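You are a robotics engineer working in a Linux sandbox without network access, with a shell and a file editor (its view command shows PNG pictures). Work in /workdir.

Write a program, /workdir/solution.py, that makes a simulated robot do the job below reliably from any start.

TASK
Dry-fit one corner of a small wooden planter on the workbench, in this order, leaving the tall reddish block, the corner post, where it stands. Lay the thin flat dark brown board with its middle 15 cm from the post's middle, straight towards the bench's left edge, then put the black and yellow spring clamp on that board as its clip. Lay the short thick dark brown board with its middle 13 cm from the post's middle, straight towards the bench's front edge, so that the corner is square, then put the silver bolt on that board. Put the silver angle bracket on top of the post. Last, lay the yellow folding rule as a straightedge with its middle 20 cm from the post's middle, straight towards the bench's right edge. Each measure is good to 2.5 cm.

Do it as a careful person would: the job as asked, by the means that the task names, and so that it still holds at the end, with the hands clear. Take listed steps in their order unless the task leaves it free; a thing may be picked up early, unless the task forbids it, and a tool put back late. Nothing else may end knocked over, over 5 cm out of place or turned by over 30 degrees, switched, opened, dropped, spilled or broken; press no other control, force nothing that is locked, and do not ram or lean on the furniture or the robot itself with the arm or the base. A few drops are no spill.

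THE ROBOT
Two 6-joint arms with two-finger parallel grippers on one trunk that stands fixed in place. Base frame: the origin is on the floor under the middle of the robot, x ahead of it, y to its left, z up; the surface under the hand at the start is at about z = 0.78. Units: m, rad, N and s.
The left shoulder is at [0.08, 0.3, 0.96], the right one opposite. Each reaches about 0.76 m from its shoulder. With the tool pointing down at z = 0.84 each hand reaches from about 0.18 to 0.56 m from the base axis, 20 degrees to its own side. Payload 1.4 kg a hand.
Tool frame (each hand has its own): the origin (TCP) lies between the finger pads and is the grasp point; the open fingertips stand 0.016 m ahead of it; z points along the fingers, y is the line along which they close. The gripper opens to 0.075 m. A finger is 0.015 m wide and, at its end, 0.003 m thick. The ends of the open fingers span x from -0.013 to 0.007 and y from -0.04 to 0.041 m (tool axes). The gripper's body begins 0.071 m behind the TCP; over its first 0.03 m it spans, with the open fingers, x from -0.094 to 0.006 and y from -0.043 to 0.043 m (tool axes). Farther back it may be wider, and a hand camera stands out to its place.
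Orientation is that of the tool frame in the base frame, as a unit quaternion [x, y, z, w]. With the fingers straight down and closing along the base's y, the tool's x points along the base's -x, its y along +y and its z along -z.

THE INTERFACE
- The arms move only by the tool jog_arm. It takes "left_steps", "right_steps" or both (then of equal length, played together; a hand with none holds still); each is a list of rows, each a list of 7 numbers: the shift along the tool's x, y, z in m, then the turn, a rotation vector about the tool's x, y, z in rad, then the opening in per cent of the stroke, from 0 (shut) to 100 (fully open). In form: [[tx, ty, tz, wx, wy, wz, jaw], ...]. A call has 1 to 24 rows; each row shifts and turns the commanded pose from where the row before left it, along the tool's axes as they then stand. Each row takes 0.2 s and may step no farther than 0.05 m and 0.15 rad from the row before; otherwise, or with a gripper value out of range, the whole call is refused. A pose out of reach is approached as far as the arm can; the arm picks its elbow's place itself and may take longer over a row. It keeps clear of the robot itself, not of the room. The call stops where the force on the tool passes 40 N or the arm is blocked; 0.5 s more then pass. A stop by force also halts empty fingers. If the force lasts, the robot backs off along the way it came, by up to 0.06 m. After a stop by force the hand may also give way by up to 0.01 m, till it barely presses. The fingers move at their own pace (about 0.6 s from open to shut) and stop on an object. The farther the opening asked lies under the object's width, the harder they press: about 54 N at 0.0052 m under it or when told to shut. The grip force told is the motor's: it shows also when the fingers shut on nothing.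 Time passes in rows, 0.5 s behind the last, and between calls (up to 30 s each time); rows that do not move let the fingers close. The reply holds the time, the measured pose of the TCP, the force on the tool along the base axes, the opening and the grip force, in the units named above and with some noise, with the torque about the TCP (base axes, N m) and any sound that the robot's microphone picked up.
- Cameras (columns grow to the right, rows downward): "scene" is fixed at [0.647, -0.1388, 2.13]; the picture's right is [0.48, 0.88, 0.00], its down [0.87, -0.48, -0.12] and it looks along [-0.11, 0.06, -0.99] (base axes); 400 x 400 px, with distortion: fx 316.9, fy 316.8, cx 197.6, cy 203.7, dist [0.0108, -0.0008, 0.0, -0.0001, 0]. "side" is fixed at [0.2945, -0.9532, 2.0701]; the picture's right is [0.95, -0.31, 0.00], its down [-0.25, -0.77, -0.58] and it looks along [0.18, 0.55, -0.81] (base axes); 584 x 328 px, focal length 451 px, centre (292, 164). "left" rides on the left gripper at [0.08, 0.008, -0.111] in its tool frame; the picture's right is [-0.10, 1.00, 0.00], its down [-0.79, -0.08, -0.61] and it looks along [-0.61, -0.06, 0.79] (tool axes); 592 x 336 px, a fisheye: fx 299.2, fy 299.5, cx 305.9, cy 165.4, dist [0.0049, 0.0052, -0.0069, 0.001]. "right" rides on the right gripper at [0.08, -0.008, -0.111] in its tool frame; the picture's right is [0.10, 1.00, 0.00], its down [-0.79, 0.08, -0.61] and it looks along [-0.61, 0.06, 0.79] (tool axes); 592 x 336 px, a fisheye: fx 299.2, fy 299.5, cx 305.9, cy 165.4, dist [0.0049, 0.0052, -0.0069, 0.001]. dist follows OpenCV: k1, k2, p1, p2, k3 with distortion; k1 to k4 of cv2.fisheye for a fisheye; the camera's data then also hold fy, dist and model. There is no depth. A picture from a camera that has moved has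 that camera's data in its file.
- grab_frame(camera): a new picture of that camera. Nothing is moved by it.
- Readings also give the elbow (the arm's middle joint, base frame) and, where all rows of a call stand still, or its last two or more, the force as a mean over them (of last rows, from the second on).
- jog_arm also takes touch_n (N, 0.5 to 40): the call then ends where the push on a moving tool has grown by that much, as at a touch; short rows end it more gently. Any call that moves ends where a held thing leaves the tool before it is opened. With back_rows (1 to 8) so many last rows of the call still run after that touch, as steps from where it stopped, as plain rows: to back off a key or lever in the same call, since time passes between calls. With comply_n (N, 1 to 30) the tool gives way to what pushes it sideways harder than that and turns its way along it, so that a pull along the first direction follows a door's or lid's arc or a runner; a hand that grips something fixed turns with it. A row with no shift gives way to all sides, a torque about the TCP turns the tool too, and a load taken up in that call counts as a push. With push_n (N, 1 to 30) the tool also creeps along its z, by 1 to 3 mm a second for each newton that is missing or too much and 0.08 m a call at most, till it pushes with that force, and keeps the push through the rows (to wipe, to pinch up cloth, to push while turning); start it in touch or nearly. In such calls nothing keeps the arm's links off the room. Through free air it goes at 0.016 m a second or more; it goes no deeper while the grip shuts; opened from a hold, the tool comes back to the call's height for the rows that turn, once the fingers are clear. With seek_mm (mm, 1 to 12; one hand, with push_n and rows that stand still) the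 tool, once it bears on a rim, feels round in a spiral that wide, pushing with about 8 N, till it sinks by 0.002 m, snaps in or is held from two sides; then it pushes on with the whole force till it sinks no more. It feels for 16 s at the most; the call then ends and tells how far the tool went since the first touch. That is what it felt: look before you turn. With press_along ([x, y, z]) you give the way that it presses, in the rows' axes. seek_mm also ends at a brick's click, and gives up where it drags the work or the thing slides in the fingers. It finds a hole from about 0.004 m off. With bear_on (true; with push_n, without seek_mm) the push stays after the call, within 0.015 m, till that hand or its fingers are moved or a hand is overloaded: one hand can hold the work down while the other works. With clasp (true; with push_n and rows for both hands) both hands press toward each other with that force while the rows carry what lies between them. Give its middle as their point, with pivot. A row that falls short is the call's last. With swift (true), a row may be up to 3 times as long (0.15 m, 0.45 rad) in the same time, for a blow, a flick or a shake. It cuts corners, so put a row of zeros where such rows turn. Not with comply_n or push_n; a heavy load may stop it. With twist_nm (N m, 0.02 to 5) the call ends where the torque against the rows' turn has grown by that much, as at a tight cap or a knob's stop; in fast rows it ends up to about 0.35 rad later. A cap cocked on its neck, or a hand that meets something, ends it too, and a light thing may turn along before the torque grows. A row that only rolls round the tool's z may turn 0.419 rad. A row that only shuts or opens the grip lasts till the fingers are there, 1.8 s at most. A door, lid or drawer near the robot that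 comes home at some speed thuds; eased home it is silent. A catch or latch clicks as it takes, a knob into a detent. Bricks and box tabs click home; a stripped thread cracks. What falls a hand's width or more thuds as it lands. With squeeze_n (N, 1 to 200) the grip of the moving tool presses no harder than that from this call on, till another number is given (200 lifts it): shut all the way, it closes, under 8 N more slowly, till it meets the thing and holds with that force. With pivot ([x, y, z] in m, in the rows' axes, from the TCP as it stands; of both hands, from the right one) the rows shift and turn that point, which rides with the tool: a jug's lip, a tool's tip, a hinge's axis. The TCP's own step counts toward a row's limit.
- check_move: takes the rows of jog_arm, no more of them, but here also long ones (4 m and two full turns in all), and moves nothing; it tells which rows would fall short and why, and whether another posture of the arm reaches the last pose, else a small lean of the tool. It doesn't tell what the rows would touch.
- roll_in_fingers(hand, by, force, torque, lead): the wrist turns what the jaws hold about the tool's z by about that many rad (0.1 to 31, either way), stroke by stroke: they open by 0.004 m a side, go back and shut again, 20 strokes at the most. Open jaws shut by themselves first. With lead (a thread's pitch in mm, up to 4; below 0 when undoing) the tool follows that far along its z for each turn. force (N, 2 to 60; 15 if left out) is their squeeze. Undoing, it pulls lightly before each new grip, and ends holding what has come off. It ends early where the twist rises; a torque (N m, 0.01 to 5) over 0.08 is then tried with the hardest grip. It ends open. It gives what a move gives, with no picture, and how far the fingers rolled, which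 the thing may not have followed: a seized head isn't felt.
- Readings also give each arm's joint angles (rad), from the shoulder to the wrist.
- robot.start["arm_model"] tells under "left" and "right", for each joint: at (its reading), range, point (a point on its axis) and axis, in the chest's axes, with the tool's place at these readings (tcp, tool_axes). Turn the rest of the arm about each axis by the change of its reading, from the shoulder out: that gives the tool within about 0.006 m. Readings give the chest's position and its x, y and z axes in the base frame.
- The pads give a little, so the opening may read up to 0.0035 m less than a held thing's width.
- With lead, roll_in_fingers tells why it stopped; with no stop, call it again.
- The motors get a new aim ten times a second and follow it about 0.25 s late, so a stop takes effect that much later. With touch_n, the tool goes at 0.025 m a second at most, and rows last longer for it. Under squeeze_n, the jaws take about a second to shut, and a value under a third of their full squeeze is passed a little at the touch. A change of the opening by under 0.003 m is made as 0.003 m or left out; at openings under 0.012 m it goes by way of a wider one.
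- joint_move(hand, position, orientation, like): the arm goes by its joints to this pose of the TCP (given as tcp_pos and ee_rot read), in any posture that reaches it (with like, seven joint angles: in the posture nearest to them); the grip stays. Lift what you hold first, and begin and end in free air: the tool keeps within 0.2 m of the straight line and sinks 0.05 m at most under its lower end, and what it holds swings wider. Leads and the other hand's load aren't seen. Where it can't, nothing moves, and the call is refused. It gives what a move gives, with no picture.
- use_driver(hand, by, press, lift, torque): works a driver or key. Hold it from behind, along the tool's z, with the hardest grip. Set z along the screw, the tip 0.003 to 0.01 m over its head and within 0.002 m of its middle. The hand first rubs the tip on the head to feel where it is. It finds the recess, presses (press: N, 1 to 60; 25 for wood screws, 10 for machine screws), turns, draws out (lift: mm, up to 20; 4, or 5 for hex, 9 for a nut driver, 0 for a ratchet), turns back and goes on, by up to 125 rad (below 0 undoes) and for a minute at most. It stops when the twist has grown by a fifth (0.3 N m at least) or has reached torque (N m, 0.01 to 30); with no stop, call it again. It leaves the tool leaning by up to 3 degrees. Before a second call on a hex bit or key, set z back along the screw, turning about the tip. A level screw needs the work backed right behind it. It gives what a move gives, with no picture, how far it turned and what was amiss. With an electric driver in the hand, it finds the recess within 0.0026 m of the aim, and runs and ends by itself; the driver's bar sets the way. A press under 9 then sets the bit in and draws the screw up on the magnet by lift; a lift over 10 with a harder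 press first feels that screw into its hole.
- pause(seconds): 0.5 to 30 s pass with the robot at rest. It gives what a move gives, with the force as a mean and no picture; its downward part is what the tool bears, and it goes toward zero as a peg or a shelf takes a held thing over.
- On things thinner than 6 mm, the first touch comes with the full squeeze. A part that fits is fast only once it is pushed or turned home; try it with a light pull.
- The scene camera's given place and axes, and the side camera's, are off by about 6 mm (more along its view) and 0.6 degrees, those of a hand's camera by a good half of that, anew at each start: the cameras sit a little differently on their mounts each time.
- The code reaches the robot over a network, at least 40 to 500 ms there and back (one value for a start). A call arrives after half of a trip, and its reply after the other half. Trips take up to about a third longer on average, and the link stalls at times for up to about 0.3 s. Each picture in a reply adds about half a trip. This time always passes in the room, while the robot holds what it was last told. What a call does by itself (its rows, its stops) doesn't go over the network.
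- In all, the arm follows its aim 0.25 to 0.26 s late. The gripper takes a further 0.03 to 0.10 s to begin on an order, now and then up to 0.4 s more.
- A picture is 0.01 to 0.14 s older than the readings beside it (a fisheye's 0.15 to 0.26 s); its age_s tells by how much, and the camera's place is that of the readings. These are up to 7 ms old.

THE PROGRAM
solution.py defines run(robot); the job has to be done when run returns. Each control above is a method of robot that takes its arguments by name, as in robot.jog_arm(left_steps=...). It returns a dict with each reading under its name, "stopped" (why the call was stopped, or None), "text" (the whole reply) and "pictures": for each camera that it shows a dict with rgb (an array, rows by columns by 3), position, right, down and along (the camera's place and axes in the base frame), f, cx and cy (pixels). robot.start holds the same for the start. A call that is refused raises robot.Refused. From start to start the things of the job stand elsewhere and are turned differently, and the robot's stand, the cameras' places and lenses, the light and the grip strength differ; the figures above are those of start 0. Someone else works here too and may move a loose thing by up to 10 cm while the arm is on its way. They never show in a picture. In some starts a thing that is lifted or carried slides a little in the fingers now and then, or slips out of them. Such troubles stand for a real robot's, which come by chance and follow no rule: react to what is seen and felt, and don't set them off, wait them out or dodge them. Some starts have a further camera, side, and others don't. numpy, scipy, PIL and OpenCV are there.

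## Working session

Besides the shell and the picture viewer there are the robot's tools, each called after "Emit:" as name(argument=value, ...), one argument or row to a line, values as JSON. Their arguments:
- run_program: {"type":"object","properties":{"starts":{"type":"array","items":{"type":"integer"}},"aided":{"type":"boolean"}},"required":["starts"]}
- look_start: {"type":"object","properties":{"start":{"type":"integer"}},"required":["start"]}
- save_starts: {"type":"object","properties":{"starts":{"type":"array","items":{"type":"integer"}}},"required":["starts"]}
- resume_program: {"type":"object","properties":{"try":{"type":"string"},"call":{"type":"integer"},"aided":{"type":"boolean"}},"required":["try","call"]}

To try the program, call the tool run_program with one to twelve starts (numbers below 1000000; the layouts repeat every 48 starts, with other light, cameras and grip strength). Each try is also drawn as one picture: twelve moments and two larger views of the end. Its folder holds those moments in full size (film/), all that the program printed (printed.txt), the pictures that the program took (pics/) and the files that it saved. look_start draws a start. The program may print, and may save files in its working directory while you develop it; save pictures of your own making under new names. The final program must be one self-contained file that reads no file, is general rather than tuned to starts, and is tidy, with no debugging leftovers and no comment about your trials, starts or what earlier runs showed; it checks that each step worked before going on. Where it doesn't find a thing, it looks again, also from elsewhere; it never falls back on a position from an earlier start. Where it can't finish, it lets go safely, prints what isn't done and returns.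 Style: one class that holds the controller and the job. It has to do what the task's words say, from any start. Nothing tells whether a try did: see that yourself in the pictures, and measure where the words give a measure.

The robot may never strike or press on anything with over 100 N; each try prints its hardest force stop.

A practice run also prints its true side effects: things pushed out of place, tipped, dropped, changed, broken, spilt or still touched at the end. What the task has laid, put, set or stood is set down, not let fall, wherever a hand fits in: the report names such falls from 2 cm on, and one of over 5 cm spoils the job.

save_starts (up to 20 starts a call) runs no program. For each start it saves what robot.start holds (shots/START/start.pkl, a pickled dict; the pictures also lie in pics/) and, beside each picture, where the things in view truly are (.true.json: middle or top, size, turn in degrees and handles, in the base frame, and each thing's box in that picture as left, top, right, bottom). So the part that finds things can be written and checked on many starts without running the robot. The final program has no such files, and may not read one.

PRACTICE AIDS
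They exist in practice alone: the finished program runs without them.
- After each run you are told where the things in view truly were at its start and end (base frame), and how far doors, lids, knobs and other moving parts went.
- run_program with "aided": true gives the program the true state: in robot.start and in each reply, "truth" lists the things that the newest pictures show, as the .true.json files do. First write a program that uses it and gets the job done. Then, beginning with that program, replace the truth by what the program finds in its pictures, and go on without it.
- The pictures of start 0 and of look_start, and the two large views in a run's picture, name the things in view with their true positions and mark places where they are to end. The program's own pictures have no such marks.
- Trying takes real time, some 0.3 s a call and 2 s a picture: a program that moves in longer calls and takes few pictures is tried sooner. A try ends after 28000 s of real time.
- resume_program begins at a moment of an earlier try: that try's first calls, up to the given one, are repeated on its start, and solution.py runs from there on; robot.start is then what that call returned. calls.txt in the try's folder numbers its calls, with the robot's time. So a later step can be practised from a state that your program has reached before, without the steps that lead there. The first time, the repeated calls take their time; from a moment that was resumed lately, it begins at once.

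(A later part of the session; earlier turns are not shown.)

```bash
cd /workdir; cat src/1_head.py src/2_shapes.py
```

```text
"""Dry-fit one corner of a planter with a two-armed robot.

The overhead camera gives a map of the bench. Every picture of a hand camera is
laid over that map, which tells where the hand truly is and calibrates the arm.
The things are found by fitting their outlines to the pictures, and every move
is planned against their shapes. After each step the bench is measured again.
"""
from itertools import combinations, product
from types import SimpleNamespace as Record

import cv2
import numpy as np
from scipy.sparse.csgraph import dijkstra
from scipy.spatial import ConvexHull
from scipy.spatial.transform import Rotation

SIDES = ("left", "right")
JOINTS = [0, 1, 3, 4, 5, 6]
BENCH_Z, BENCH_SIZE = 0.78, np.array([0.69, 1.19])
STROKE, PUSH_TILT = 0.075, np.radians(41)
FINGERS_DOWN = np.diag([-1.0, 1.0, -1.0])

# Sections of a finger from its tip back: tool z, rearmost tool x, thickness.
FINGER = np.array([[0.016, -0.009, 0.003], [0.0, -0.020, 0.005], [-0.012, -0.027, 0.007],
                   [-0.025, -0.035, 0.0105], [-0.04, -0.055, 0.0165], [-0.054, -0.094, 0.023],
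                   [-0.068, -0.094, 0.0235]])
FINGER_FRONT, CAMERA_POINTS = 0.006, 8

# The map of the bench: its first cell, the size of a cell and the number of cells.
MAP_ORIGIN, MAP_CELL, MAP_SHAPE = np.array([0.2, -0.66]), 0.002, (400, 680)

# The calibration vector: the overhead camera's error (x, y, turn, scale), then for each
# arm its joints' offsets, its camera's seat and the play of its joints in this posture.
OFFSET = {"left": slice(4, 10), "right": slice(22, 28)}
SEAT = {"left": slice(10, 16), "right": slice(28, 34)}
PLAY = {"left": slice(16, 22), "right": slice(34, 40)}
ARM_SPREAD = [0.022, 0.012, 0.014, 0.055, 0.03, 0.04] + [0.0035] * 3 + [0.006] * 3 + [0.007] * 6
SPREAD = np.array([0.014, 0.014, 0.004, 0.007] + ARM_SPREAD * 2)

# Colour classes, and the planes of a picture's feature stack that hold them.
WALNUT, CHERRY, YELLOW, BLACK, SILVER = range(5)


def frame(position, rotation=np.eye(3)):
    position, rotation = np.asarray(position, float), np.asarray(rotation, float)
    pose = np.zeros(np.broadcast_shapes(position.shape[:-1], rotation.shape[:-2]) + (4, 4))
    pose[..., :3, :3], pose[..., :3, 3], pose[..., 3, 3] = rotation, position, 1.0
    return pose


def turn(axis, angle):
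    angle = np.asarray(angle, float)
    vectors = angle.reshape(-1, 1) * np.asarray(axis, float)
    return Rotation.from_rotvec(vectors).as_matrix().reshape(angle.shape + (3, 3))


def flat_pose(x, y, z, yaw):
    x, y, z, yaw = np.broadcast_arrays(x, y, z, yaw)
    return frame(np.stack([x, y, z], -1), turn([0, 0, 1], yaw))


def tool_axes(yaw, tilt=0.0, lean=0.0):
    """Fingers down, leant along the way they close, tilted ahead, then turned."""
    return turn([0, 0, 1], yaw) @ turn([0, -1, 0], tilt) @ turn([1, 0, 0], lean) @ FINGERS_DOWN


def yaw_of(pose):
    return np.arctan2(pose[..., 1, 0], pose[..., 0, 0])


def inverse(pose):
    rotation = np.swapaxes(pose[..., :3, :3], -1, -2)
    return frame(-(rotation @ pose[..., :3, 3:])[..., 0], rotation)


def carry(pose, points):
    """Points (n, 3) in the frames of one or many poses."""
    return np.asarray(points) @ np.swapaxes(pose[..., :3, :3], -1, -2) + pose[..., None, :3, 3]


def shifted(pose, shift):
    return frame(pose[..., :3, 3] + shift, pose[..., :3, :3])


def nudged(pose, change):
    return frame(pose[:3, 3] + change[:3], Rotation.from_rotvec(change[3:]).as_matrix() @ pose[:3, :3])


def change_between(first, second):
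    rotation = Rotation.from_matrix(second[:3, :3] @ first[:3, :3].T)
    return np.r_[second[:3, 3] - first[:3, 3], rotation.as_rotvec()]


def unit(vectors):
    return vectors / (np.linalg.norm(vectors, axis=-1, keepdims=True) + 1e-12)


def ramp(value, zero, one):
    return np.clip((value - zero) / (one - zero), 0.0, 1.0)


def blur(image, sigma, sigma_along=None):
    return cv2.GaussianBlur(image, (0, 0), sigma_along or sigma, sigmaY=sigma)


def sample(image, pixels):
    """An image's values at any array of pixel places, zero outside it."""
    flat = np.asarray(pixels, np.float32).reshape(-1, 2)
    rows = np.pad(flat, ((0, 512 - len(flat) % 512), (0, 0))).reshape(-1, 512, 2)
    values = cv2.remap(image, rows, None, cv2.INTER_LINEAR).reshape((-1,) + image.shape[2:])
    return values[:len(flat)].reshape(pixels.shape[:-1] + image.shape[2:])


def block(*ranges):
    return np.stack(np.meshgrid(*ranges, indexing="ij"), -1).reshape(-1, len(ranges)).astype(float)


def rod(start, end, half_width, half_height, sides=8):
    """Corners of a level prism between two points."""
    across = unit(np.cross(np.subtract(end, start), [0, 0, 1.0]))
    angles = (np.arange(sides) + (0.5 if sides % 4 == 0 else 0.0)) * 2 * np.pi / sides
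    ring = np.outer(np.cos(angles), across) * half_width + np.outer(np.sin(angles), [0, 0, half_height])
    return np.vstack([ring + start, ring + end])


def plank(length, width, height, colour):
    """A model: its coloured convex parts, its grips (a point, the way to close, the width), its holes."""
    spots = np.linspace(-1, 1, 9) * min(length / 2 - 0.014, 0.066)
    grips = [((x, 0, 0), way, span) for x in spots for way, span in (((0, 1, 0), width), ((0, 0, 1), height))]
    return [(block(*np.outer([length, width, height], [-0.5, 0.5])), colour)], grips, []


def spring_clamp():
    parts = [(block((0.059, 0.078), (-0.0065, 0.0065), (-0.011, 0.011)), YELLOW)]
    for sign in (-1, 1):
        spine = np.c_[[0.066, 0.048, 0.008, -0.026, -0.066], sign * np.array([11, 19, 21, 25.5, 36]) / 1000, np.zeros(5)]
        parts.append((rod((-0.028, 0.0365 * sign, 0), (-0.074, 0.04 * sign, 0), 0.0075, 0.012), YELLOW))
        parts += [(rod(start, end, 0.007, 0.012), BLACK) for start, end in zip(spine, spine[1:])]
    return parts, [((0.018, 0, 0), (0, 1, 0), 0.053)], []


def bolt():
    parts = [(rod((-0.029, 0, 0), (-0.021, 0, 0), 0.0098, 0.0098, 6), SILVER),
             (rod((-0.021, 0, -0.0005), (0.029, 0, -0.003), 0.005, 0.005), SILVER)]
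    return parts, [((-0.003, 0, -0.0015), (0, 1, 0), 0.01), ((0, 0, -0.002), (1, 0, 0), 0.058)], []


def angle_bracket():
    parts = [(block((-0.03, 0.03), (-0.02, 0.02), (0, 0.003)), SILVER),
             (block((-0.03, -0.027), (-0.02, 0.02), (0, 0.06)), SILVER)]
    grips = [((-0.0285, 0, 0.042), (1, 0, 0), 0.003), ((0.012, 0, 0.0015), (0, 0, 1), 0.003),
             ((-0.0285, 0, 0.036), (0, 1, 0), 0.04), ((-0.0285, 0, 0.012), (0, 1, 0), 0.04)]
    ring = 0.0065 * np.array([(0, 0), (1, 0), (0, 1), (-1, 0), (0, -1)])
    spots = (np.array([(0.024, -0.008), (0.038, 0.008), (0.052, -0.008)])[:, None] + ring).reshape(-1, 2)
    holes = [(along - 0.03, across, 0.002) for along, across in spots] + [(-0.0285, across, along) for along, across in spots]
    return parts, grips, holes


# Each thing's parts and grips, and the rotation vectors of the ways in which it may lie.
AS_IS, ON_SIDE, AS_ROOF = (0, 0, 0), (np.pi / 2, 0, 0), (0, 3 * np.pi / 4, 0)
MODELS = {
    "post": (plank(0.1, 0.08, 0.13, CHERRY), [AS_IS]),
    "thin board": (plank(0.16, 0.06, 0.02, WALNUT), [AS_IS, ON_SIDE]),
    "thick board": (plank(0.11, 0.05, 0.04, WALNUT), [AS_IS, ON_SIDE]),
    "rule": (plank(0.233, 0.017, 0.034, YELLOW), [AS_IS, ON_SIDE]),
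    "clamp": (spring_clamp(), [AS_IS]),
    "bracket": (angle_bracket(), [AS_IS, ON_SIDE, AS_ROOF]),
    "bolt": (bolt(), [AS_IS]),
}

# The job in its order. A thing goes on another one, or on the bench at an offset from the
# post (ahead, to the left) with its length along that offset.
STEPS = {"thin board": (0.0, 0.15), "clamp": "thin board", "thick board": (-0.13, 0.0),
         "bolt": "thick board", "bracket": "post", "rule": (0.0, -0.2)}


# The point of a thing that goes over the middle of the one it is put on.
SEATS = {"clamp": (0.0, 0.01), "bolt": (-0.003, 0.0), "bracket": (-0.006, 0.0)}


class Setback(Exception):
    """A move didn't go as planned, so the bench has to be looked at again."""


class PlanterCorner:
    """The controller and the job."""

    def __init__(self, robot):
        self.robot, self.reply = robot, robot.start
        self.random = np.random.default_rng(0)
        self.calibration, self.doubt = np.zeros(len(SPREAD)), np.diag(SPREAD ** 2)
        self.arms = {side: self.build_arm(side) for side in SIDES}
        self.things = {name: Record(name=name, pose=None, shape=None, handled=False, checked=False,
                                    shapes=[self.build_shape(*model, way) for way in ways])
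                       for name, (model, ways) in MODELS.items()}
        rows, columns = np.indices(MAP_SHAPE) * MAP_CELL
        self.cells = np.dstack([rows + MAP_ORIGIN[0], columns + MAP_ORIGIN[1], 0 * rows + BENCH_Z])
        self.overhead = self.given_pose(robot.start["pictures"]["scene"])
        self.trunk = self.crate(np.eye(4), (-0.3, -0.37, 0), (0.11, 0.37, 0.93))
        self.bench = self.map = None
        self.clutter, self.views, self.done = [], [], set()

    # ------------------------------------------------------------------ shapes

    def build_shape(self, parts, grips, holes, way):
        """A thing lying one way, with its origin under its middle."""
        rotation = Rotation.from_rotvec(way).as_matrix()
        corners = np.vstack([part for part, _ in parts]) @ rotation.T
        low, high = corners.min(0), corners.max(0)
        move = frame([*-(low + high)[:2] / 2, -low[2]], rotation)
        parts = [(carry(move, part), colour) for part, colour in parts]
        shape = Record(parts=parts, size=high - low, edges=self.edge_samples(parts),
                       boxes=np.array([[part.min(0), part.max(0)] for part, _ in parts]),
                       holes=carry(move, np.reshape(holes, (-1, 3))), period=np.pi if len(parts) == 1 else 2 * np.pi)
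        shape.skin = np.vstack([shape.edges.points[::2]] + [
            block(*[np.arange(start + 0.008, end - 0.004, 0.014) for start, end in box.T[:2]], box[:1, 2])
            for box in shape.boxes])
        shape.grasps = self.build_grasps(shape, [(carry(move, [point])[0], rotation @ closing, width)
                                                 for point, closing, width in grips])
        return shape

    @staticmethod
    def edge_samples(parts):
        """Points along the parts' edges, with the faces that meet there."""
        hulls, found = [ConvexHull(part) for part, _ in parts], []
        spacing = np.clip(np.ptp(np.vstack([part for part, _ in parts]), axis=0).max() / 18, 0.003, 0.008)
        for hull, (part, colour) in zip(hulls, parts):
            for face, neighbours in enumerate(hull.neighbors):
                for other in neighbours[neighbours > face]:
                    first, second = hull.equations[[face, other], :3]
                    if first @ second > 0.99:
                        continue
                    start, end = part[np.intersect1d(hull.simplices[face], hull.simplices[other])]
                    length = np.linalg.norm(end - start)
                    count = int(np.ceil(length / spacing))
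                    for point in start + np.outer((np.arange(count) + 0.5) / count, end - start):
                        if not any((rest.equations @ [*point, 1]).max() < 0.001 for rest in hulls if rest is not hull):
                            found.append((point, (end - start) / count, first, second, colour))
        return Record(**dict(zip(("points", "steps", "first", "second", "colours"), map(np.array, zip(*found)))))

    def build_grasps(self, shape, grips):
        """Ways to take a thing, in its own frame: the tool's pose as it closes and once it holds."""
        found = []
        for (point, closing, width), flip, tilt, lean, spare in product(
                grips, (0, np.pi), np.radians(np.arange(-24, 61, 6)), np.radians([0, -8, 8, -16, 16]), (0.034, 0.014)):
            opening, yaw = min(width + spare, STROKE), np.arctan2(closing[1], closing[0]) - np.pi / 2 + flip
            floor = np.clip(0.25 * point[2] - 0.0005, 0.001, 0.004) + 0.0075 * abs(np.sin(tilt))
            beyond = min(0.016, (point[2] - floor - opening / 2 * abs(np.sin(lean))) / np.cos(tilt))
            if abs(closing[2]) < 0.1 and width < 0.065 and beyond > 0 and abs(tilt * lean) < 0.06:
                pose, hold = (frame(point + axes @ [0.0015, 0, beyond - FINGER[0, 0]], axes)
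                              for axes in (tool_axes(yaw, tilt, lean), tool_axes(yaw, tilt)))
                cost = (2 * (tilt - 0.1) ** 2 + (np.hypot(*point[:2]) / 0.05) ** 2 + 14 * abs(lean)
                        + 1.5 * (spare < 0.02) + 1.5 * (abs(closing[0]) > 0.9))
                found.append((pose, hold, width, opening, cost))
        poses, holds, widths, openings, costs = map(np.array, zip(*found))
        hand = carry(poses, self.hand_points(openings))
        free = (hand[..., 2].min(1) > 0) & (self.distance(shape.boxes, hand).min(1) > 0.003)
        free &= hand[:, -CAMERA_POINTS:, 2].min(1) > 0.008
        ways = np.stack([np.tile([0, 0, 1.0], (len(poses), 1)), unit([0, 0, 0.3] - poses[:, :3, 2])], 1)
        outline = np.array([[shape.boxes[:, 0].min(0), shape.boxes[:, 1].max(0)]])
        lengths = np.full(ways.shape[:2], 0.035)
        for _ in range(8):
            moved = hand[:, None] + (ways * lengths[..., None])[:, :, None]
            lengths += 0.008 * (self.distance(outline, moved).min(2) < 0.016)
        return Record(poses=poses[free], holds=holds[free], exits=(ways * lengths[..., None])[free],
                      widths=widths[free], openings=openings[free], costs=costs[free])

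    @staticmethod
    def hand_points(opening):
        """Points on the fingers, the gripper's body and last the camera, in the tool frame."""
        depths = np.array([0.016, 0.008, 0, -0.012, -0.025, -0.04, -0.054, -0.068])
        rears, thicknesses = (np.interp(-depths, -FINGER[:, 0], FINGER[:, column]) for column in (1, 2))
        fingers = np.vstack([block(np.linspace(rear, FINGER_FRONT, int((FINGER_FRONT - rear) / 0.02) + 2),
                                   (-thick, -1e-6, 1e-6, thick), (z,))
                             for z, rear, thick in zip(depths, rears, thicknesses)])
        points = np.vstack([fingers, block(np.linspace(-0.096, 0.006, 5), np.linspace(-0.043, 0.043, 4), (-0.07, -0.097)),
                            block((0.02, 0.045), (0,), (-0.12,)), block((0.07, 0.1), (-0.022, 0.022), (-0.105, -0.138))])
        outward = np.sign(points) * [0, 0.5, 0] * (np.arange(len(points)) < len(fingers))[:, None]
        return points + np.multiply.outer(opening, outward)

    def arm_spheres(self, arm, joints, opening):
        """Spheres that cover an arm from its elbow on, the wrist's first."""
        tool, places = self.chain(arm, joints)
        wrist = carry(tool, [arm.wrist + [0, 0, 0.045], arm.wrist])
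        shares = np.linspace(0, 1, 6)[:, None]
        forearm = places[..., 3:4, :] * (1 - shares) + places[..., 2:3, :] * shares
        hand = carry(tool, self.hand_points(opening))
        radii = np.r_[0.04, 0.05, 0.05, [0.045] * 5, np.zeros(hand.shape[-2])]
        return np.concatenate([wrist, forearm, hand], -2), radii

    @staticmethod
    def distance(boxes, points):
        """How far points lie outside the nearest of some boxes."""
        nearest = np.inf
        for low, high in boxes:
            x, y, z = (np.maximum(low[k] - points[..., k], points[..., k] - high[k]) for k in range(3))
            outside = np.sqrt(np.maximum(x, 0) ** 2 + np.maximum(y, 0) ** 2 + np.maximum(z, 0) ** 2)
            nearest = np.minimum(nearest, outside + np.minimum(np.maximum(np.maximum(x, y), z), 0))
        return nearest

    def clearance(self, points, bodies, radii=0.0):
        """For each of many sets of points, the gap to the nearest body, up to 6 cm."""
        gaps = np.full(len(points), 0.06)
        low, high = (points - np.reshape(radii, (-1, 1))).min(1), (points + np.reshape(radii, (-1, 1))).max(1)
        for body in bodies:
            corners = carry(body.pose, block(*np.c_[body.shape.boxes[:, 0].min(0), body.shape.boxes[:, 1].max(0)]))
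            near = np.maximum(corners.min(0) - high, low - corners.max(0)).max(1) < gaps
            if near.any():
                local = (points[near] - body.pose[:3, 3]) @ body.pose[:3, :3]
                gaps[near] = np.minimum(gaps[near], (self.distance(body.shape.boxes, local) - radii).min(1))
        return gaps

    @staticmethod
    def crate(pose, low, high):
        return Record(name="obstacle", pose=pose, shape=Record(boxes=np.array([[low, high]], float)))

    def bodies(self, *left_out):
        return [thing for thing in self.things.values()
                if thing.pose is not None and thing.name not in left_out] + self.clutter

    def on_bench(self, points, margin):
        low, high = self.bench
        return ((points[..., :2] > low + margin) & (points[..., :2] < high - margin)).all(-1)
```

```bash
cd /workdir; cat src/3_arm.py src/4_cam.py
```

```text
    # ------------------------------------------------------------------ kinematics

    def build_arm(self, side):
        """The arm's joints at zero readings, and its camera's place on the tool."""
        start = self.robot.start
        model = start["arm_model"][side]
        points = np.array(model["point"])[JOINTS] + start["chest position"]
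        axes = unit(np.array(model["axis"])[JOINTS])
        tool = frame(np.add(model["tcp"], start["chest position"]), np.transpose(model["tool_axes"]))
        for j, angle in enumerate(np.array(model["at"])[JOINTS]):
            rotation = turn(axes[j], -angle)
            undo = frame(points[j] - rotation @ points[j], rotation)
            points[j:], axes[j:], tool = carry(undo, points[j:]), axes[j:] @ rotation.T, undo @ tool
        tool[:3, :3] = np.round(tool[:3, :3])
        wrist = np.array([points[5, 0], points[4, 1], points[4, 2]])
        arm = Record(side=side, sign=1 if side == "left" else -1, points=points, axes=np.round(axes),
                     tool=tool, wrist=carry(inverse(tool), [wrist])[0],
                     limits=np.array(model["range"])[JOINTS], opening=STROKE, held=None)
        arm.aim = self.chain(arm, self.read_joints(arm))[0]
        arm.camera = inverse(arm.aim) @ self.given_pose(start["pictures"][side])
        return arm

    @staticmethod
    def chain(arm, joints):
        """The tool's pose and the joints' places for one or many postures."""
        pose, places = frame(np.zeros(joints.shape[:-1] + (3,))), []
        for j in range(6):
            places.append(carry(pose, arm.points[j:j + 1]))
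            rotation = turn(arm.axes[j], joints[..., j])
            pose = pose @ frame(arm.points[j] - rotation @ arm.points[j], rotation)
        return pose @ arm.tool, np.concatenate(places, -2)

    def solve(self, arm, poses):
        """Postures for tool poses, and how much reach is left (below zero: out of reach)."""
        x_axis, z_axis = poses[..., :3, 0], poses[..., :3, 2]
        base, shoulder, elbow, bend_point, hand_point = arm.points[:5]
        wrist = carry(poses, [arm.wrist])[..., 0, :] - [base[0], base[1], shoulder[2]]
        heading = np.arctan2(wrist[..., 1], wrist[..., 0])
        outward = np.stack([np.cos(heading), np.sin(heading), 0 * heading], -1)
        pitch = np.arctan2((z_axis * outward).sum(-1), z_axis[..., 2]) % (2 * np.pi)
        link = hand_point[2] - bend_point[2]
        out = (wrist * outward).sum(-1) - (shoulder - base)[0] - link * np.sin(pitch)
        up = wrist[..., 2] - link * np.cos(pitch)
        upper, lower = np.linalg.norm(elbow - shoulder), np.linalg.norm(bend_point - elbow)
        span = np.hypot(out, up)
        bend = np.arccos(np.clip((span ** 2 - upper ** 2 - lower ** 2) / (2 * upper * lower), -1, 1))
        raised = np.arctan2(out, up) - np.arctan2(lower * np.sin(bend), upper + lower * np.cos(bend))
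        folded = bend + np.arctan2(*(bend_point - elbow)[[0, 2]] * [-1, 1])
        swing = np.arcsin(np.clip(np.cross(outward, z_axis)[..., 2], -1, 1))
        pivot = outward * np.cos(pitch)[..., None] - np.sin(pitch)[..., None] * [0, 0, 1]
        roll = np.arctan2((np.cross(pivot, x_axis) * z_axis).sum(-1), (pivot * x_axis).sum(-1))
        joints = np.stack([-arm.sign * heading, raised, folded, pitch - raised - folded,
                           np.pi / 2 + arm.sign * swing, -arm.sign * roll], -1)
        return joints, np.minimum(upper + lower - span, 0.1 * self.joint_room(arm, joints))

    def joint_room(self, arm, joints):
        """How far the postures are from the nearest stop that the motors keep to."""
        read = joints - self.calibration[OFFSET[arm.side]]
        return np.minimum(read - arm.limits[:, 0], arm.limits[:, 1] - read).min(-1)

    def read_joints(self, arm):
        return np.array(self.reply[arm.side + "_joint angles"])[JOINTS]

    def joint_error(self, arm, calibration=None):
        calibration = self.calibration if calibration is None else calibration
        return calibration[OFFSET[arm.side]] + calibration[PLAY[arm.side]]

    def posture(self, arm):
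        return self.read_joints(arm) + self.joint_error(arm)

    def tool_pose(self, arm):
        return self.chain(arm, self.posture(arm))[0]

    def grip_width(self, arm):
        return self.reply[arm.side + "_grip_width"]

    # ------------------------------------------------------------------ motion

    def rows_through(self, arm, aims):
        """Rows that take the arm's aim through these poses."""
        rows = []
        for aim in aims:
            step = inverse(arm.aim) @ aim
            rows.append([*step[:3, 3], *Rotation.from_matrix(step[:3, :3]).as_rotvec(),
                         float(np.clip(100 * arm.opening / STROKE, 0, 100))])
            arm.aim = aim
        return [[float(value) for value in row] for row in rows]

    def jog(self, aims, **options):
        """Play a list of aims for each side given. Returns why it was stopped, or None."""
        count = max(len(path) for path in aims.values())
        rows = {side + "_steps": self.rows_through(self.arms[side], list(path) + [path[-1]] * (count - len(path)))
                for side, path in aims.items()}
        for first in range(0, count, 24):
            self.reply = self.robot.jog_arm(**{key: value[first:first + 24] for key, value in rows.items()}, **options)
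            if self.reply["stopped"]:
                break
        for side in aims:
            arm = self.arms[side]
            read = self.chain(arm, self.read_joints(arm))[0]
            if self.reply["stopped"] or np.linalg.norm(read[:3, 3] - arm.aim[:3, 3]) > 0.03:
                arm.aim = read
        return self.reply["stopped"]

    def aims_along(self, arm, postures, pace):
        """Aims along a joint path that start and end gently and go at most `pace` m a row."""
        postures = np.array(postures) - self.calibration[OFFSET[arm.side]]
        postures[0] = self.solve(arm, arm.aim)[0]
        fine = np.vstack([np.linspace(a, b, 60) for a, b in zip(postures, postures[1:])])
        poses = self.chain(arm, fine)[0]
        steps = inverse(poses[:-1]) @ poses[1:]
        rows = np.maximum(np.linalg.norm(steps[:, :3, 3], axis=1) / pace,
                          Rotation.from_matrix(steps[:, :3, :3]).magnitude() / 0.135)
        rows = np.r_[0, np.cumsum(rows + 1e-9)]
        count = int(np.ceil(rows[-1])) + 2
        weights = np.minimum(np.minimum(np.arange(count) + 1, count - np.arange(count)) / 2, 1)
        marks = np.cumsum(weights) / weights.sum() * rows[-1]
        aims = self.chain(arm, np.stack([np.interp(marks, rows, column) for column in fine.T], -1))[0]
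        miss = change_between(poses[0], arm.aim)
        return [nudged(aim, miss * (1 - mark / marks[-1])) for aim, mark in zip(aims, marks)]

    def follow(self, paths, pace=0.035):
        """Take arms along joint paths, given by side."""
        for side in paths:
            play = PLAY[side]
            self.calibration[play], self.doubt[play], self.doubt[:, play] = 0, 0, 0
            self.doubt[play, play] = np.diag(SPREAD[play] ** 2)
        return self.jog({side: self.aims_along(self.arms[side], path, pace) for side, path in paths.items()})

    def glide(self, arm, goal, pace=0.015, **options):
        """Move the tool straight from where it is to a pose near by."""
        wanted = self.chain(arm, self.solve(arm, goal)[0] - self.joint_error(arm))[0]
        change = change_between(self.chain(arm, self.read_joints(arm))[0], wanted)
        count = int(max(np.linalg.norm(change[:3]) / pace, np.linalg.norm(change[3:]) / 0.08)) + 1
        return self.jog({arm.side: [nudged(arm.aim, change * (k + 1) / count) for k in range(count)]}, **options)

    def settle(self, arm, goal, tolerance=0.002, **options):
        """Glide to a pose, and again while the soft joints leave the tool short of it."""
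        for _ in range(3):
            stopped = self.glide(arm, goal, **options)
            if stopped or np.linalg.norm(self.tool_pose(arm)[:3, 3] - goal[:3, 3]) < tolerance:
                break
        return stopped

    def set_fingers(self, arm, opening, **options):
        arm.opening = opening
        return self.jog({arm.side: [arm.aim]}, **options)

    # ------------------------------------------------------------------ cameras

    @staticmethod
    def given_pose(picture):
        left, _, right = np.linalg.svd(np.c_[picture["right"], picture["down"], picture["along"]])
        return frame(picture["position"], left @ right)

    @staticmethod
    def make_view(picture, pose):
        return Record(pose=pose, rgb=picture["rgb"].astype(np.float32), fisheye=picture.get("model") == "fisheye",
                      focal=np.array([picture["f"], picture.get("fy", picture["f"])]),
                      centre=np.array([picture["cx"], picture["cy"]]),
                      bend=np.asarray(picture.get("dist", np.zeros(4))),
                      seen=np.pad(np.ones(np.subtract(picture["rgb"].shape[:2], 4), np.float32), 2))

    @staticmethod
    def project(view, points):
        local = (np.asarray(points, np.float32) - view.pose[:3, 3].astype(np.float32)) @ view.pose[:3, :3].astype(np.float32)
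        radius, k = np.hypot(local[..., 0], local[..., 1]) + np.float32(1e-9), view.bend.astype(np.float32)
        if view.fisheye:
            angle = np.arctan2(radius, local[..., 2])
            square = np.minimum(angle * angle, 2)
            scale = angle * (1 + square * (k[0] + square * (k[1] + square * (k[2] + square * k[3])))) / radius
        else:
            square = np.minimum((radius / local[..., 2]) ** 2, 2)
            scale = (1 + square * (k[0] + square * k[1])) / local[..., 2]
        return local[..., :2] * scale[..., None] * view.focal.astype(np.float32) + view.centre.astype(np.float32)

    def blot(self, mask, view, points, margin):
        """Clear the picture of a convex body from a mask."""
        middles = (points[:, None] + points[None]).reshape(-1, 3) / 2 if view.fisheye else points
        ahead = middles[unit(middles - view.pose[:3, 3]) @ view.pose[:3, 2] > 0.05]
        if len(ahead) > 2:
            outline = cv2.convexHull(np.int32(np.round(self.project(view, ahead))))
            cv2.fillConvexPoly(mask, outline, 0)
            cv2.polylines(mask, [outline], True, 0, 2 * margin + 1)

    @staticmethod
    def finger_corners(sign, opening):
        """The corners of one finger's sections in the tool frame."""
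        return np.array([block((rear, FINGER_FRONT), sign * (opening / 2 + np.array([0, thick])), (z,))
                         for z, rear, thick in FINGER])

    def hide_hand(self, view, arm):
        tool, opening = view.pose @ inverse(self.camera_seat(arm)), self.grip_width(arm)
        for sign in (-1, 1):
            sections = self.finger_corners(sign, opening)
            for near, far in zip(sections, sections[1:]):
                self.blot(view.seen, view, carry(tool, np.vstack([near, far])), 3)
        reach = opening / 2 + 0.024
        self.blot(view.seen, view, carry(tool, block((-0.09, 0.007), (-reach, 0, reach), (-0.063, -0.1))), 3)
        rows, columns = np.indices(view.seen.shape)
        view.seen[np.hypot(columns - view.centre[0], rows - view.centre[1]) > 1.02 * view.focal[0]] = 0

    def hide_arm(self, view, arm):
        centres, radii = self.arm_spheres(arm, self.posture(arm), STROKE)
        sizes = (radii + 0.015) * view.focal[0] / np.linalg.norm(centres - view.pose[:3, 3], axis=1)
        for pixel, size in zip(self.project(view, centres), sizes):
            cv2.circle(view.seen, (int(pixel[0]), int(pixel[1])), int(size) + 1, 0, -1)

    def camera_seat(self, arm, calibration=None):
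        calibration = self.calibration if calibration is None else calibration
        return nudged(arm.camera, calibration[SEAT[arm.side]])

    def find_seat(self, arm, picture):
        """Find how the camera sits on the hand from the outline of the open fingers."""
        view = self.make_view(picture, self.camera_seat(arm))
        z = np.linspace(0.015, -0.05, 40)
        rear, thick = (np.interp(-z, -FINGER[:, 0], FINGER[:, column]) for column in (1, 2))
        half, lines = self.grip_width(arm) / 2, []
        for sign in (-1, 1):
            outer = np.c_[0 * z + FINGER_FRONT, sign * (half + thick), z]
            tip = np.linspace(outer[0], [rear[0], sign * half, z[0]], 8) + [0, 0, 0.001]
            inner = np.c_[rear, 0 * z + sign * half, z][:24]
            lines += [(outer, [0, sign * 6e-4, 0]), (tip, [0, 0, 9e-4]), (inner, [0, -sign * 6e-4, 0])]
        points = np.vstack([line for line, _ in lines])
        outward = np.vstack([np.tile(way, (len(line), 1)) for line, way in lines])
        warmth = blur(np.log(view.rgb + 8) @ np.float32([1.5, 0, -1]), 1.0)
        best = np.zeros(3)
        for step, count in ((0.0012, 9), (0.0004, 4)):
            shifts = best + block(*[np.arange(-count, count + 1) * step] * 3)
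            outside, inside = (sample(warmth, self.project(view, points + way * outward - shifts[:, None]))
                               for way in (2, -2))
            score = np.tanh((outside - inside) / 0.3).mean(1)
            best = shifts[score.argmax()]
        if score.max() > 0.4:
            slope = np.eye(len(SPREAD))[SEAT[arm.side]][:3]
            gain = self.doubt @ slope.T @ np.linalg.inv(slope @ self.doubt @ slope.T + np.eye(3) * 0.0009 ** 2)
            self.calibration += gain @ best
            self.doubt -= gain @ slope @ self.doubt
        return score.max() > 0.4

    # ------------------------------------------------------------------ calibration

    @staticmethod
    def as_mapped(pose, error):
        """A camera's pose in a map that is shifted, turned and scaled by this error."""
        middle, rotation = np.array([0.55, 0.0, BENCH_Z]), turn([0, 0, 1], error[2])
        position = middle + (1 + error[3]) * rotation @ (pose[:3, 3] - middle) + [error[0], error[1], 0]
        return frame(position, rotation @ pose[:3, :3])

    def camera_pose(self, arm, calibration):
        tool = self.chain(arm, self.read_joints(arm) + self.joint_error(arm, calibration))[0]
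        return self.as_mapped(tool @ self.camera_seat(arm, calibration), calibration[:4])

    def bench_texture(self, view, window):
        """The bare bench as a view shows it, on a window of the map's cells, and where it shows."""
        bare, cells = view.seen.copy(), self.cells[window]
        for thing in self.bodies():
            for box in thing.shape.boxes:
                self.blot(bare, view, carry(thing.pose, block(*(box + [[-0.006], [0.006]]).T)), 2)
        pixels = self.project(view, cells)
        grey = np.log(view.rgb @ np.float32([0.3, 0.5, 0.2]) + 8)
        shown = (sample(bare, pixels) > 0.99) & self.on_bench(cells, 0.008)
        if view.fisheye:
            grey, rays = blur(grey, 0.9), cells - view.pose[:3, 3]
            shown &= (rays ** 2).sum(-1) < 0.005 * view.focal[0] * -rays[..., 2]
        return cv2.remap(grey, pixels, None, cv2.INTER_CUBIC), shown.astype(np.float32)

    @staticmethod
    def grain(grey, shown, scale):
        """The texture at one scale, freed of the light, with marks across the grain stressed."""
        def mean(image, *sigma):
            return blur(image * shown, *sigma) / (blur(shown, *sigma) + 1e-4)

        detail = mean(grey, scale) - mean(grey, 4 * scale)
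        detail -= 0.6 * mean(detail, 0.3, 8 * scale)
        detail /= np.sqrt(mean(detail * detail, 8 * scale) + 0.003 ** 2)
        return 2.5 * np.tanh(detail / 2.5) * shown

    @staticmethod
    def bench_slope(pose, points):
        """How the bench points seen by a camera move with a change of its pose."""
        rays = points - pose[:3, 3]
        slope = np.concatenate([np.tile(np.eye(3), (len(rays), 1, 1)),
                                np.cross(np.eye(3), rays[:, None]).transpose(0, 2, 1)], 2)
        return slope[:, :2] - rays[:, :2, None] / rays[:, 2, None, None] * slope[:, 2:]

    def search_pose(self, view, window, doubt):
        """The likely change of a camera's pose that lays its picture best over the map."""
        seen = self.grain(*self.bench_texture(view, window), 1.6)[::2, ::2]
        known = cv2.copyMakeBorder(self.grain(self.map.grey[window], self.map.shown[window], 1.6)[::2, ::2],
                                   8, 8, 8, 8, cv2.BORDER_CONSTANT)
        corner, cell = self.cells[window][0, 0], 2 * MAP_CELL

        def rays_to_cells(pose):
            x, y, height = pose[:3, 3] - corner
            return np.array([[0, -height, y], [-height, 0, x], [0, 0, cell]]) @ pose[:3, :3]

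        best, best_change = -np.inf, np.zeros(6)
        for change in self.random.multivariate_normal(np.zeros(6), doubt, 400):
            warp = rays_to_cells(nudged(view.pose, change)) @ np.linalg.inv(rays_to_cells(view.pose))
            laid = cv2.warpPerspective(seen, warp, seen.shape[::-1])
            _, score, _, (column, row) = cv2.minMaxLoc(cv2.matchTemplate(known, laid, cv2.TM_CCORR))
            score /= np.sqrt((laid * laid).sum() + 1)
            if score > best:
                best, best_change = score, change + np.r_[cell * (row - 8), cell * (column - 8), 0, 0, 0, 0]
        return best_change

    def align(self, view, window, doubt, change):
        """Refine a change of a camera's pose. Returns it, its weight and the pictures' likeness."""
        start, prior, weight, likeness = view.pose, np.linalg.inv(doubt), np.zeros((6, 6)), 0.0
        for scale in (3.0, 3.0, 2.4, 2.0, 2.0, 1.5, 1.5, 1.5):
            moved = Record(**{**vars(view), "pose": nudged(start, change)})
            grey, shown = self.bench_texture(moved, window)
            shown *= self.map.shown[window]
            inner = cv2.erode(shown, np.ones((5, 5))) > 0
            if inner.sum() < 1200:
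                return change, weight, 0.0
            layers = self.grain(grey, shown, scale), self.grain(self.map.grey[window], shown, scale)
            slope = self.bench_slope(moved.pose, self.cells[window][inner])
            seen, known = (np.einsum("in,nij->nj", np.array(np.gradient(layer, MAP_CELL))[:, inner], slope)
                           for layer in layers)
            misfit, both = (layers[0] - layers[1])[inner], (seen + known) / 2
            trust = 1 / (misfit.var() * 8 * np.pi * scale ** 2)
            values, vectors = np.linalg.eigh(seen.T @ known + known.T @ seen)
            weight = trust * (0.4 * vectors * np.maximum(values, 0) @ vectors.T + 0.2 * both.T @ both)
            change = change + np.linalg.solve(weight + prior, trust * both.T @ misfit - prior @ change)
            likeness = np.corrcoef(layers[0][inner], layers[1][inner])[0, 1]
        return change, weight, likeness

    def register(self, arm, view):
        """Lay a hand's picture over the map, and let the calibration learn from it."""
        slope = np.array([change_between(view.pose, self.camera_pose(arm, self.calibration + 1e-5 * step))
                          for step in np.eye(len(SPREAD))]).T / 1e-5
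        doubt = slope @ self.doubt @ slope.T + np.eye(6) * 1e-7
        rows, columns = np.nonzero(self.bench_texture(view, np.s_[::4, ::4])[1])
        if len(rows) < 100:
            return False
        window = np.s_[max(4 * rows.min() - 16, 0):4 * rows.max() + 16,
                       max(4 * columns.min() - 16, 0):4 * columns.max() + 16]
        tries = [self.align(view, window, doubt, np.zeros(6))]
        for widening, enough in ((1, 0.72), (4, 0.55)):
            if max(likeness for _, _, likeness in tries) < enough:
                tries.append(self.align(view, window, widening * doubt, self.search_pose(view, window, widening * doubt)))
        change, weight, likeness = max(tries, key=lambda found: found[2])
        strangeness = change @ np.linalg.solve(doubt, change)
        if likeness < (0.45 if strangeness < 10 else 0.55):
            return False
        if strangeness > 25:
            self.doubt *= strangeness / 12
            doubt = slope @ self.doubt @ slope.T + np.eye(6) * 1e-7
        view.pose, gain = nudged(view.pose, change), self.doubt @ slope.T @ np.linalg.inv(doubt)
        for _ in range(3):
            self.calibration += gain @ change_between(self.camera_pose(arm, self.calibration), view.pose)
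        self.doubt -= gain @ (doubt - np.linalg.inv(np.linalg.inv(doubt) + weight / 1.5)) @ gain.T
        return True

    def look(self, arm):
        """A picture of a hand's camera, with the camera's true pose."""
        self.reply = self.robot.pause(seconds=0.5)
        picture = self.robot.grab_frame(camera=arm.side)["pictures"][arm.side]
        view = self.make_view(picture, self.camera_pose(arm, self.calibration))
        self.hide_hand(view, arm)
        if arm.held:
            arm.held.pose = self.tool_pose(arm) @ arm.grasp
        view.registered = self.register(arm, view)
        self.add_colours(view)
        return view
```

```bash
cd /workdir; cat src/5_find.py src/6_path.py
```

```text
    # ------------------------------------------------------------------ finding things

    def add_colours(self, view):
        """Give a view its planes of colour classes and tones, judged against the bench's wood."""
        rgb = blur(view.rgb, 0.8 if view.fisheye else 0.45)
        tones, spots = np.log(rgb + 8), self.cells[::8, ::8].reshape(-1, 3)
        pixels = self.project(view, spots[self.on_bench(spots, 0.02)])
        shown = sample(view.seen, pixels) > 0.9
        wood = np.median(sample(tones, pixels)[shown] if shown.sum() > 50 else tones[view.seen > 0], 0)
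        red, green, blue = np.moveaxis(tones - wood, -1, 0)
        warm, cold = red - green, blue - (red + green) / 2
        view.planes = np.dstack([
            ramp(warm - 0.1 * green, 0.16, 0.28) * ramp(green, -0.2, -0.6) * ramp(cold + 0.1 * green, -0.55, -0.4),
            ramp(warm, 0.08, 0.22) * ramp(cold, -0.05, -0.2),
            ramp(-cold - 1.5 * np.maximum(warm, 0), 0.12, 0.4),
            ramp(green, -0.3, -0.8) * ramp(cold - warm, -0.05, 0.2),
            np.clip((cold - warm) / 0.35, -0.2, 2) * ramp(green, -1.6, -1.0)]).astype(np.float32)
        view.tones, view.layers = tones, {}

    @staticmethod
    def layers(view, reach):
        """A view's colour classes, the run of its edges and its brightness, for a given reach in pixels."""
        if reach not in view.layers:
            down, right = np.gradient(blur(view.tones, reach / 4) * max(reach / 2, 1), axis=(0, 1))
            xx, yy, xy = (blur((a * b).mean(2), reach / 2.5) for a, b in ((right, right), (down, down), (right, down)))
            run = np.dstack([xx - yy, 2 * xy]) / (xx + yy + 0.02 ** 2)[..., None]
            view.layers[reach] = blur(view.planes, reach / 2.2), run, blur(view.tones[..., 1], reach / 3)
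        return view.layers[reach]

    def visible_part(self, view, thing, pose):
        """Where in a view no other thing stands before a thing at this pose."""
        mask, eye = view.seen.copy(), view.pose[:3, 3]
        for other in self.things.values():
            if other is not thing and other.pose is not None:
                top, rise = other.pose[2, 3] + other.shape.size[2], other.pose[2, 3] - pose[2, 3]
                nearer = np.linalg.norm((other.pose[:3, 3] - eye)[:2]) < np.linalg.norm((pose[:3, 3] - eye)[:2])
                if top > pose[2, 3] + 0.005 and (nearer or rise > 0.005):
                    for part, _ in other.shape.parts:
                        self.blot(mask, view, carry(other.pose, part), 0)
        return mask

    def outline_match(self, view, mask, shape, poses, width):
        """For many poses, how well a shape's outline shows in a view, and the share of it in sight."""
        edges, eyes = shape.edges, carry(inverse(poses), [view.pose[:3, 3]])[:, 0]
        facing = [eyes @ normals.T > (edges.points * normals).sum(1) for normals in (edges.first, edges.second)]
        which, spot = np.nonzero(facing[0] != facing[1])
        rays = edges.points[spot] - eyes[which]
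        across = np.cross(edges.steps[spot], rays)
        lengths = np.linalg.norm(across, axis=1) / (rays * rays).sum(1)
        across = unit(across) * np.sign((across * (edges.first + edges.second)[spot]).sum(1, keepdims=True))
        pixel = np.linalg.norm(eyes[0]) / view.focal[0]
        reach = max(round(width / pixel), 1.3)
        planes, run, light = self.layers(view, reach)
        rays, across = (np.einsum("nij,nj->ni", poses[which, :3, :3], way) for way in (rays, across))
        inner, outer = (self.project(view, view.pose[:3, 3] + rays + way * pixel * across) for way in (-reach, reach))
        step = (sample(planes, inner) - sample(planes, outer))[np.arange(len(spot)), edges.colours[spot]]
        x, y = unit(outer - inner).T
        along = (sample(run, (inner + outer) / 2) * np.c_[x * x - y * y, 2 * x * y]).sum(1)
        weights = lengths * sample(mask, inner) * sample(mask, outer)
        total, in_sight, matched = (np.bincount(which, value, len(poses)) for value in
                                    (lengths, weights, weights * (0.55 * np.clip(step, -1, 1) + 0.45 * along)))
        match = matched / (in_sight + 0.1 * total)
        if len(shape.holes) and view.fisheye:
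            pixels = self.project(view, carry(poses, shape.holes.reshape(-1, 3))).reshape(len(poses), -1, 5, 2)
            tones, open_to_view = sample(light, pixels), sample(mask, pixels).min(-1)
            darker = np.tanh((tones[..., 1:].min(-1) - tones[..., 0] + 0.03) / 0.2).clip(0) * open_to_view
            match += 0.5 * darker.sum(1) / (open_to_view.sum(1) + 1)
        return match, in_sight / total

    def floor_under(self, thing, points):
        """The height of what a thing rests on at some places."""
        base = self.things.get(STEPS.get(thing.name))
        if base is None or base.pose is None:
            return np.full(points.shape[:-1], BENCH_Z)
        local = (points - base.pose[:3, 3]) @ base.pose[:3, :2]
        return BENCH_Z + base.shape.size[2] * (np.abs(local) < base.shape.size[:2] / 2 + 0.004).all(-1)

    def fit(self, thing, shape, guess, views, span, any_turn=False):
        """Move a thing from a guess, by up to `span`, till its outline fits some views best."""
        masks, radius = [self.visible_part(view, thing, guess) for view in views], np.hypot(*shape.size[:2]) / 2

        def rate(places, width):
            match, sight = np.swapaxes([self.outline_match(view, mask, shape, flat_pose(*places.T), width)
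                                        for view, mask in zip(views, masks)], 0, 1)
            return ((match - 0.15) * sight).sum(0), (match * sight).sum(0) / (sight.sum(0) + 1e-6), sight.max(0)

        step = 0.005 if span > 0.01 else 0.003
        shifts = np.arange(-round(span / step), round(span / step) + 1) * step
        turns = np.arange(0, shape.period, min(1.3 * step / radius, 0.2)) if any_turn else shifts / radius
        tried = block(turns, shifts, shifts, (0,))[:, [1, 2, 3, 0]] + [*guess[:3, 3], yaw_of(guess)]
        gains = rate(tried, step)[0].reshape(len(turns), -1)
        peaks = gains.max(1)
        peaks[(peaks < np.roll(peaks, 1)) | (peaks < np.roll(peaks, -1))] -= 0.05
        best = tried[(gains.argmax(1) + np.arange(len(turns)) * gains.shape[1])[np.argsort(-peaks)[:5 if any_turn else 2]]]
        while step > 0.0006:
            step /= 2
            near = np.arange(-2, 3) * step
            tried = best[:, None] + block(near, near, (0,), near / radius)
            gains = rate(tried.reshape(-1, 4), max(step, 0.002))[0].reshape(len(best), -1)
            best = tried[np.arange(len(best)), gains.argmax(1)][np.argsort(-gains.max(1))[:(len(best) + 1) // 2]]
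        _, score, sight = rate(best[:1], 0.002)
        return Record(shape=shape, pose=flat_pose(*best[0]), score=score[0], sight=sight[0])

    def likely_places(self, thing, views, floor, allowed, count):
        """Where the views show a thing's colour, in a patch of its size that no other thing explains."""
        shape = thing.shapes[0]
        spots = self.cells[::2, ::2] + [0, 0, floor - BENCH_Z + shape.skin[:, 2].mean()]
        shown, weight = 0, 0.2
        for view in views:
            free = view.seen.copy()
            for other in self.bodies(thing.name):
                if other.name in self.things and other.pose[2, 3] + other.shape.size[2] > floor + 0.003:
                    self.blot(free, view, carry(other.pose, other.shape.skin), 1)
            pixels = self.project(view, spots)
            shown += sample(view.planes[..., shape.parts[-1][1]].clip(0, 1) * free, pixels)
            weight += sample(view.seen, pixels)
        shown, cell = shown / weight, 2 * MAP_CELL
        shown -= cv2.morphologyEx(shown, cv2.MORPH_OPEN, np.ones((1, int(1.7 * shape.size[0] / cell) | 1)))
        sigma = np.sqrt(shape.size[0] * shape.size[1]) / 4 / cell
        strength = (blur(shown, sigma) - 0.7 * blur(shown, 2.5 * sigma)) * allowed(spots)
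        for _ in range(count):
            peak = np.unravel_index(strength.argmax(), strength.shape)
            if strength[peak] > 0.01:
                strength *= np.linalg.norm(spots - spots[peak], axis=2) > max(0.3 * shape.size[0], 0.03)
                yield flat_pose(*spots[peak][:2], floor, 0)

    def search(self, thing, views):
        """The best fit of a thing anywhere on the bench or on the thing that it belongs on."""
        base = self.things.get(STEPS.get(thing.name))
        guesses = list(self.likely_places(thing, views, BENCH_Z, self.in_work_area, 4))
        if base and base.pose is not None:
            guesses += self.likely_places(thing, views, base.pose[2, 3] + base.shape.size[2],
                                          lambda spots: self.floor_under(thing, spots) > BENCH_Z, 1)
        fits = [self.fit(thing, shape, guess, views, 0.024, True)
                for guess in guesses for shape in thing.shapes[:None if thing.handled else 1]]
        others = [other for other in self.bodies(thing.name) if other.name in self.things]
        fits = [found for found in fits if found.sight > 0.25 and not self.overlaps(found, others)
                and abs(self.floor_under(thing, found.pose[:3, 3]) - found.pose[2, 3]) < 0.005]
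        thing.fits = fits
        return max(fits, key=lambda found: found.score + 0.05 * (found.shape is thing.shape), default=None)

    def in_work_area(self, points):
        return self.on_bench(points, -0.005) & (points[..., 0] < self.bench[0][0] + 0.49) & (points[..., 1] < 0.5)

    def find_bench(self, view):
        """The bench top's corners, from its edges in the overhead view."""
        tones = blur(np.log(view.rgb + 8), 0.7)
        middles = block(np.arange(0.54, 0.79, 0.004), np.arange(-0.1, 0.25, 0.004), (BENCH_Z,))
        score = 0
        for corner, along, outward in (((-1, -1), (0, 1), (-1, 0)), ((-1, -1), (1, 0), (0, -1))):
            line = (np.multiply(corner, 0.5) + np.outer(np.linspace(0, 1, 60), along)) * BENCH_SIZE
            inner, outer = (sample(tones, self.project(view, middles[:, None] + np.c_[line + way * np.array(outward), np.zeros(60)]))
                            for way in (-0.005, 0.005))
            score = score + np.tanh((inner - outer) @ [1, 0, -1] / 0.2).mean(1)
        middle = middles[score.argmax(), :2] + 0.01
        self.bench = middle - BENCH_SIZE / 2, middle + BENCH_SIZE / 2

    def overlaps(self, found, others):
        """Whether a fit takes up room that other things hold."""
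        core = carry(found.pose, (found.shape.skin + found.shape.boxes.mean((0, 1))) / 2)
        return self.clearance(core[None], others)[0] < 0.001

    def find_clutter(self, view):
        """Boxes round whatever else stands on the bench."""
        marked = view.planes[..., [WALNUT, CHERRY, BLACK]].max(2) * view.seen
        for thing in self.things.values():
            if thing.pose is not None:
                self.blot(marked, view, carry(thing.pose, thing.shape.skin), 2)
        marked = (sample(marked, self.project(view, self.cells)) > 0.4) & self.on_bench(self.cells, 0.03)
        marked = cv2.morphologyEx(np.uint8(marked), cv2.MORPH_CLOSE, np.ones((7, 7)))
        self.clutter = []
        for outline in cv2.findContours(marked, cv2.RETR_EXTERNAL, cv2.CHAIN_APPROX_SIMPLE)[0]:
            middle, size, angle = cv2.minAreaRect(outline[:, 0, ::-1].astype(np.float32) * MAP_CELL)
            if max(size) > 0.05:
                half = np.divide(size, 2) + 0.004
                self.clutter.append(self.crate(flat_pose(*(middle + MAP_ORIGIN), BENCH_Z, np.radians(angle)),
                                               (*-half, 0), (*half, 0.1 if min(size) > 0.03 else 0.01)))

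    def read_scene(self, view):
        """Bring the things' places, the clutter and the map up to date from an overhead view."""
        self.scene = view
        for thing in self.things.values():
            found = self.search(thing, [view])
            if found:
                thing.pose, thing.shape, thing.score = found.pose, found.shape, found.score
        self.find_clutter(view)
        grey, shown = self.bench_texture(view, np.s_[:, :])
        self.map = Record(grey=grey, shown=shown)

    def track(self, thing, view):
        return False
    # ------------------------------------------------------------------ paths

    def room_around(self, arm, postures, bodies):
        """For each posture, the gap between the arm with its load and all around it."""
        points, radii = self.arm_spheres(arm, postures, max(arm.opening, self.grip_width(arm)))
        if arm.held:
            load = carry(self.chain(arm, postures)[0] @ arm.grasp, arm.held.shape.skin)
            points, radii = np.concatenate([points, load], 1), np.r_[radii, np.zeros(load.shape[1])]
        gaps = self.clearance(points, bodies + [self.trunk], radii)
        beside = max(self.bench[1][1], 0.65) if self.bench else 0.65
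        return np.min([gaps, (points[..., 2] - radii).min(1) - BENCH_Z,
                       beside - (np.abs(points[..., 1]) + radii).max(1)], 0)

    def find_path(self, arm, goal):
        """A short joint path to a posture that keeps clear of everything, or None."""
        bodies = self.bodies(arm.held.name if arm.held else None)
        ends = np.array([self.posture(arm), goal])
        end_poses = self.chain(arm, ends)[0]
        end_gaps = np.minimum(self.room_around(arm, ends, bodies), 0.02) - 0.004

        def clear(postures):
            places = self.chain(arm, postures)[0][:, None, :3, 3]
            wanted = (end_gaps + 0.2 * np.linalg.norm(places - end_poses[:, :3, 3], axis=2)).min(1)
            return self.room_around(arm, postures, bodies) >= np.minimum(wanted, 0.03)

        def joined(a, b):
            return clear(np.linspace(a, b, int(np.abs((b - a) * levers).max() / 0.012) + 3)).all()

        levers = np.array([0.55, 0.55, 0.35, 0.25, 0.2, 0.12])
        if joined(*ends):
            return list(ends)
        for spread in (1.0, 2.0):
            shares = np.clip(self.random.uniform(-0.4, 1.4, (900, 1)), 0, 1)
            poses = self.chain(arm, ends[0] + shares * (ends[1] - ends[0]))[0]
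            lifts = self.random.uniform([-0.07, -0.04, 0], [0.02, 0.04, 0.16], (900, 3)) * [spread, spread, 1]
            nodes, reach = self.solve(arm, shifted(poses, lifts * self.random.uniform(0.2, 1.3, (900, 1))))
            nodes[:, 3:] += self.random.normal(0, 0.12 * spread ** 2, (900, 3)) * (reach[:, None] < 0.002)
            nodes[:, 2:4] = np.clip(nodes[:, 2:4], [0.45, -1.35], [2.9, 1.35])
            nodes = nodes[(self.joint_room(arm, nodes) > 0.03) & (np.abs(nodes[:, 4] - np.pi / 2) < 1.25)]
            nodes = np.vstack([ends, nodes[clear(nodes)][:160]]) if len(nodes) else ends
            lengths = np.linalg.norm((nodes[:, None] - nodes) * levers, axis=2) + 0.02
            checked = set()
            for _ in range(500):
                before = dijkstra(lengths, indices=0, return_predecessors=True)[1]
                if before[1] < 0:
                    break
                route = [1]
                while route[0] != 0:
                    route.insert(0, before[route[0]])
                for a, b in set(zip(route, route[1:])) - checked:
                    if not joined(nodes[a], nodes[b]):
                        lengths[a, b] = lengths[b, a] = 0
                        break
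                    checked.add((a, b))
                else:
                    return list(nodes[route])
        return None

    def travel(self, arm, goal):
        """Take an arm to a posture, round whatever is in the way."""
        path = self.find_path(arm, goal)
        if path is None:
            raise Setback(f"no free way for the {arm.side} arm")
        stopped = self.follow({arm.side: path}, 0.025 if arm.held else 0.035)
        if stopped:
            raise Setback(f"the {arm.side} arm was stopped on its way: {stopped}")

    def rest_posture(self, arm):
        return np.array([-1.1, -0.2, 2.05, 1.25, np.pi / 2, 0.0]) + self.calibration[OFFSET[arm.side]]

    def park(self, arm):
        """Fold an arm aside, out of the overhead camera's way."""
        if np.abs(self.posture(arm) - self.rest_posture(arm)).max() > 0.1:
            self.travel(arm, self.rest_posture(arm))

    def viewpoints(self, arm, target, bodies):
        """Free postures in which an arm's camera has a point in plain view, the best first."""
        yaw, tilt, span = block(np.radians(np.arange(-160, 161, 16)), np.radians(np.arange(-24, 43, 11)),
                                (0.2, 0.24, 0.29)).T
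        axes = tool_axes(yaw, tilt)
        eyes = target - axes @ unit(np.array([-0.45, 0, 0.89])) * span[:, None]
        postures, reach = self.solve(arm, frame(eyes - axes @ arm.camera[:3, 3], axes))
        sight = target + np.linspace(0.15, 1, 18)[:, None] * (eyes - target)[:, None]
        free = ((reach > 0.006) & (self.clearance(sight, bodies) > 0.015)
                & (self.room_around(arm, postures, self.bodies()) > 0.03))
        order = np.argsort(2 * tilt ** 2 + 4 * span + 0.1 * np.abs(postures[:, 5]))
        return postures[order[free[order]]], eyes[order[free[order]]]
```

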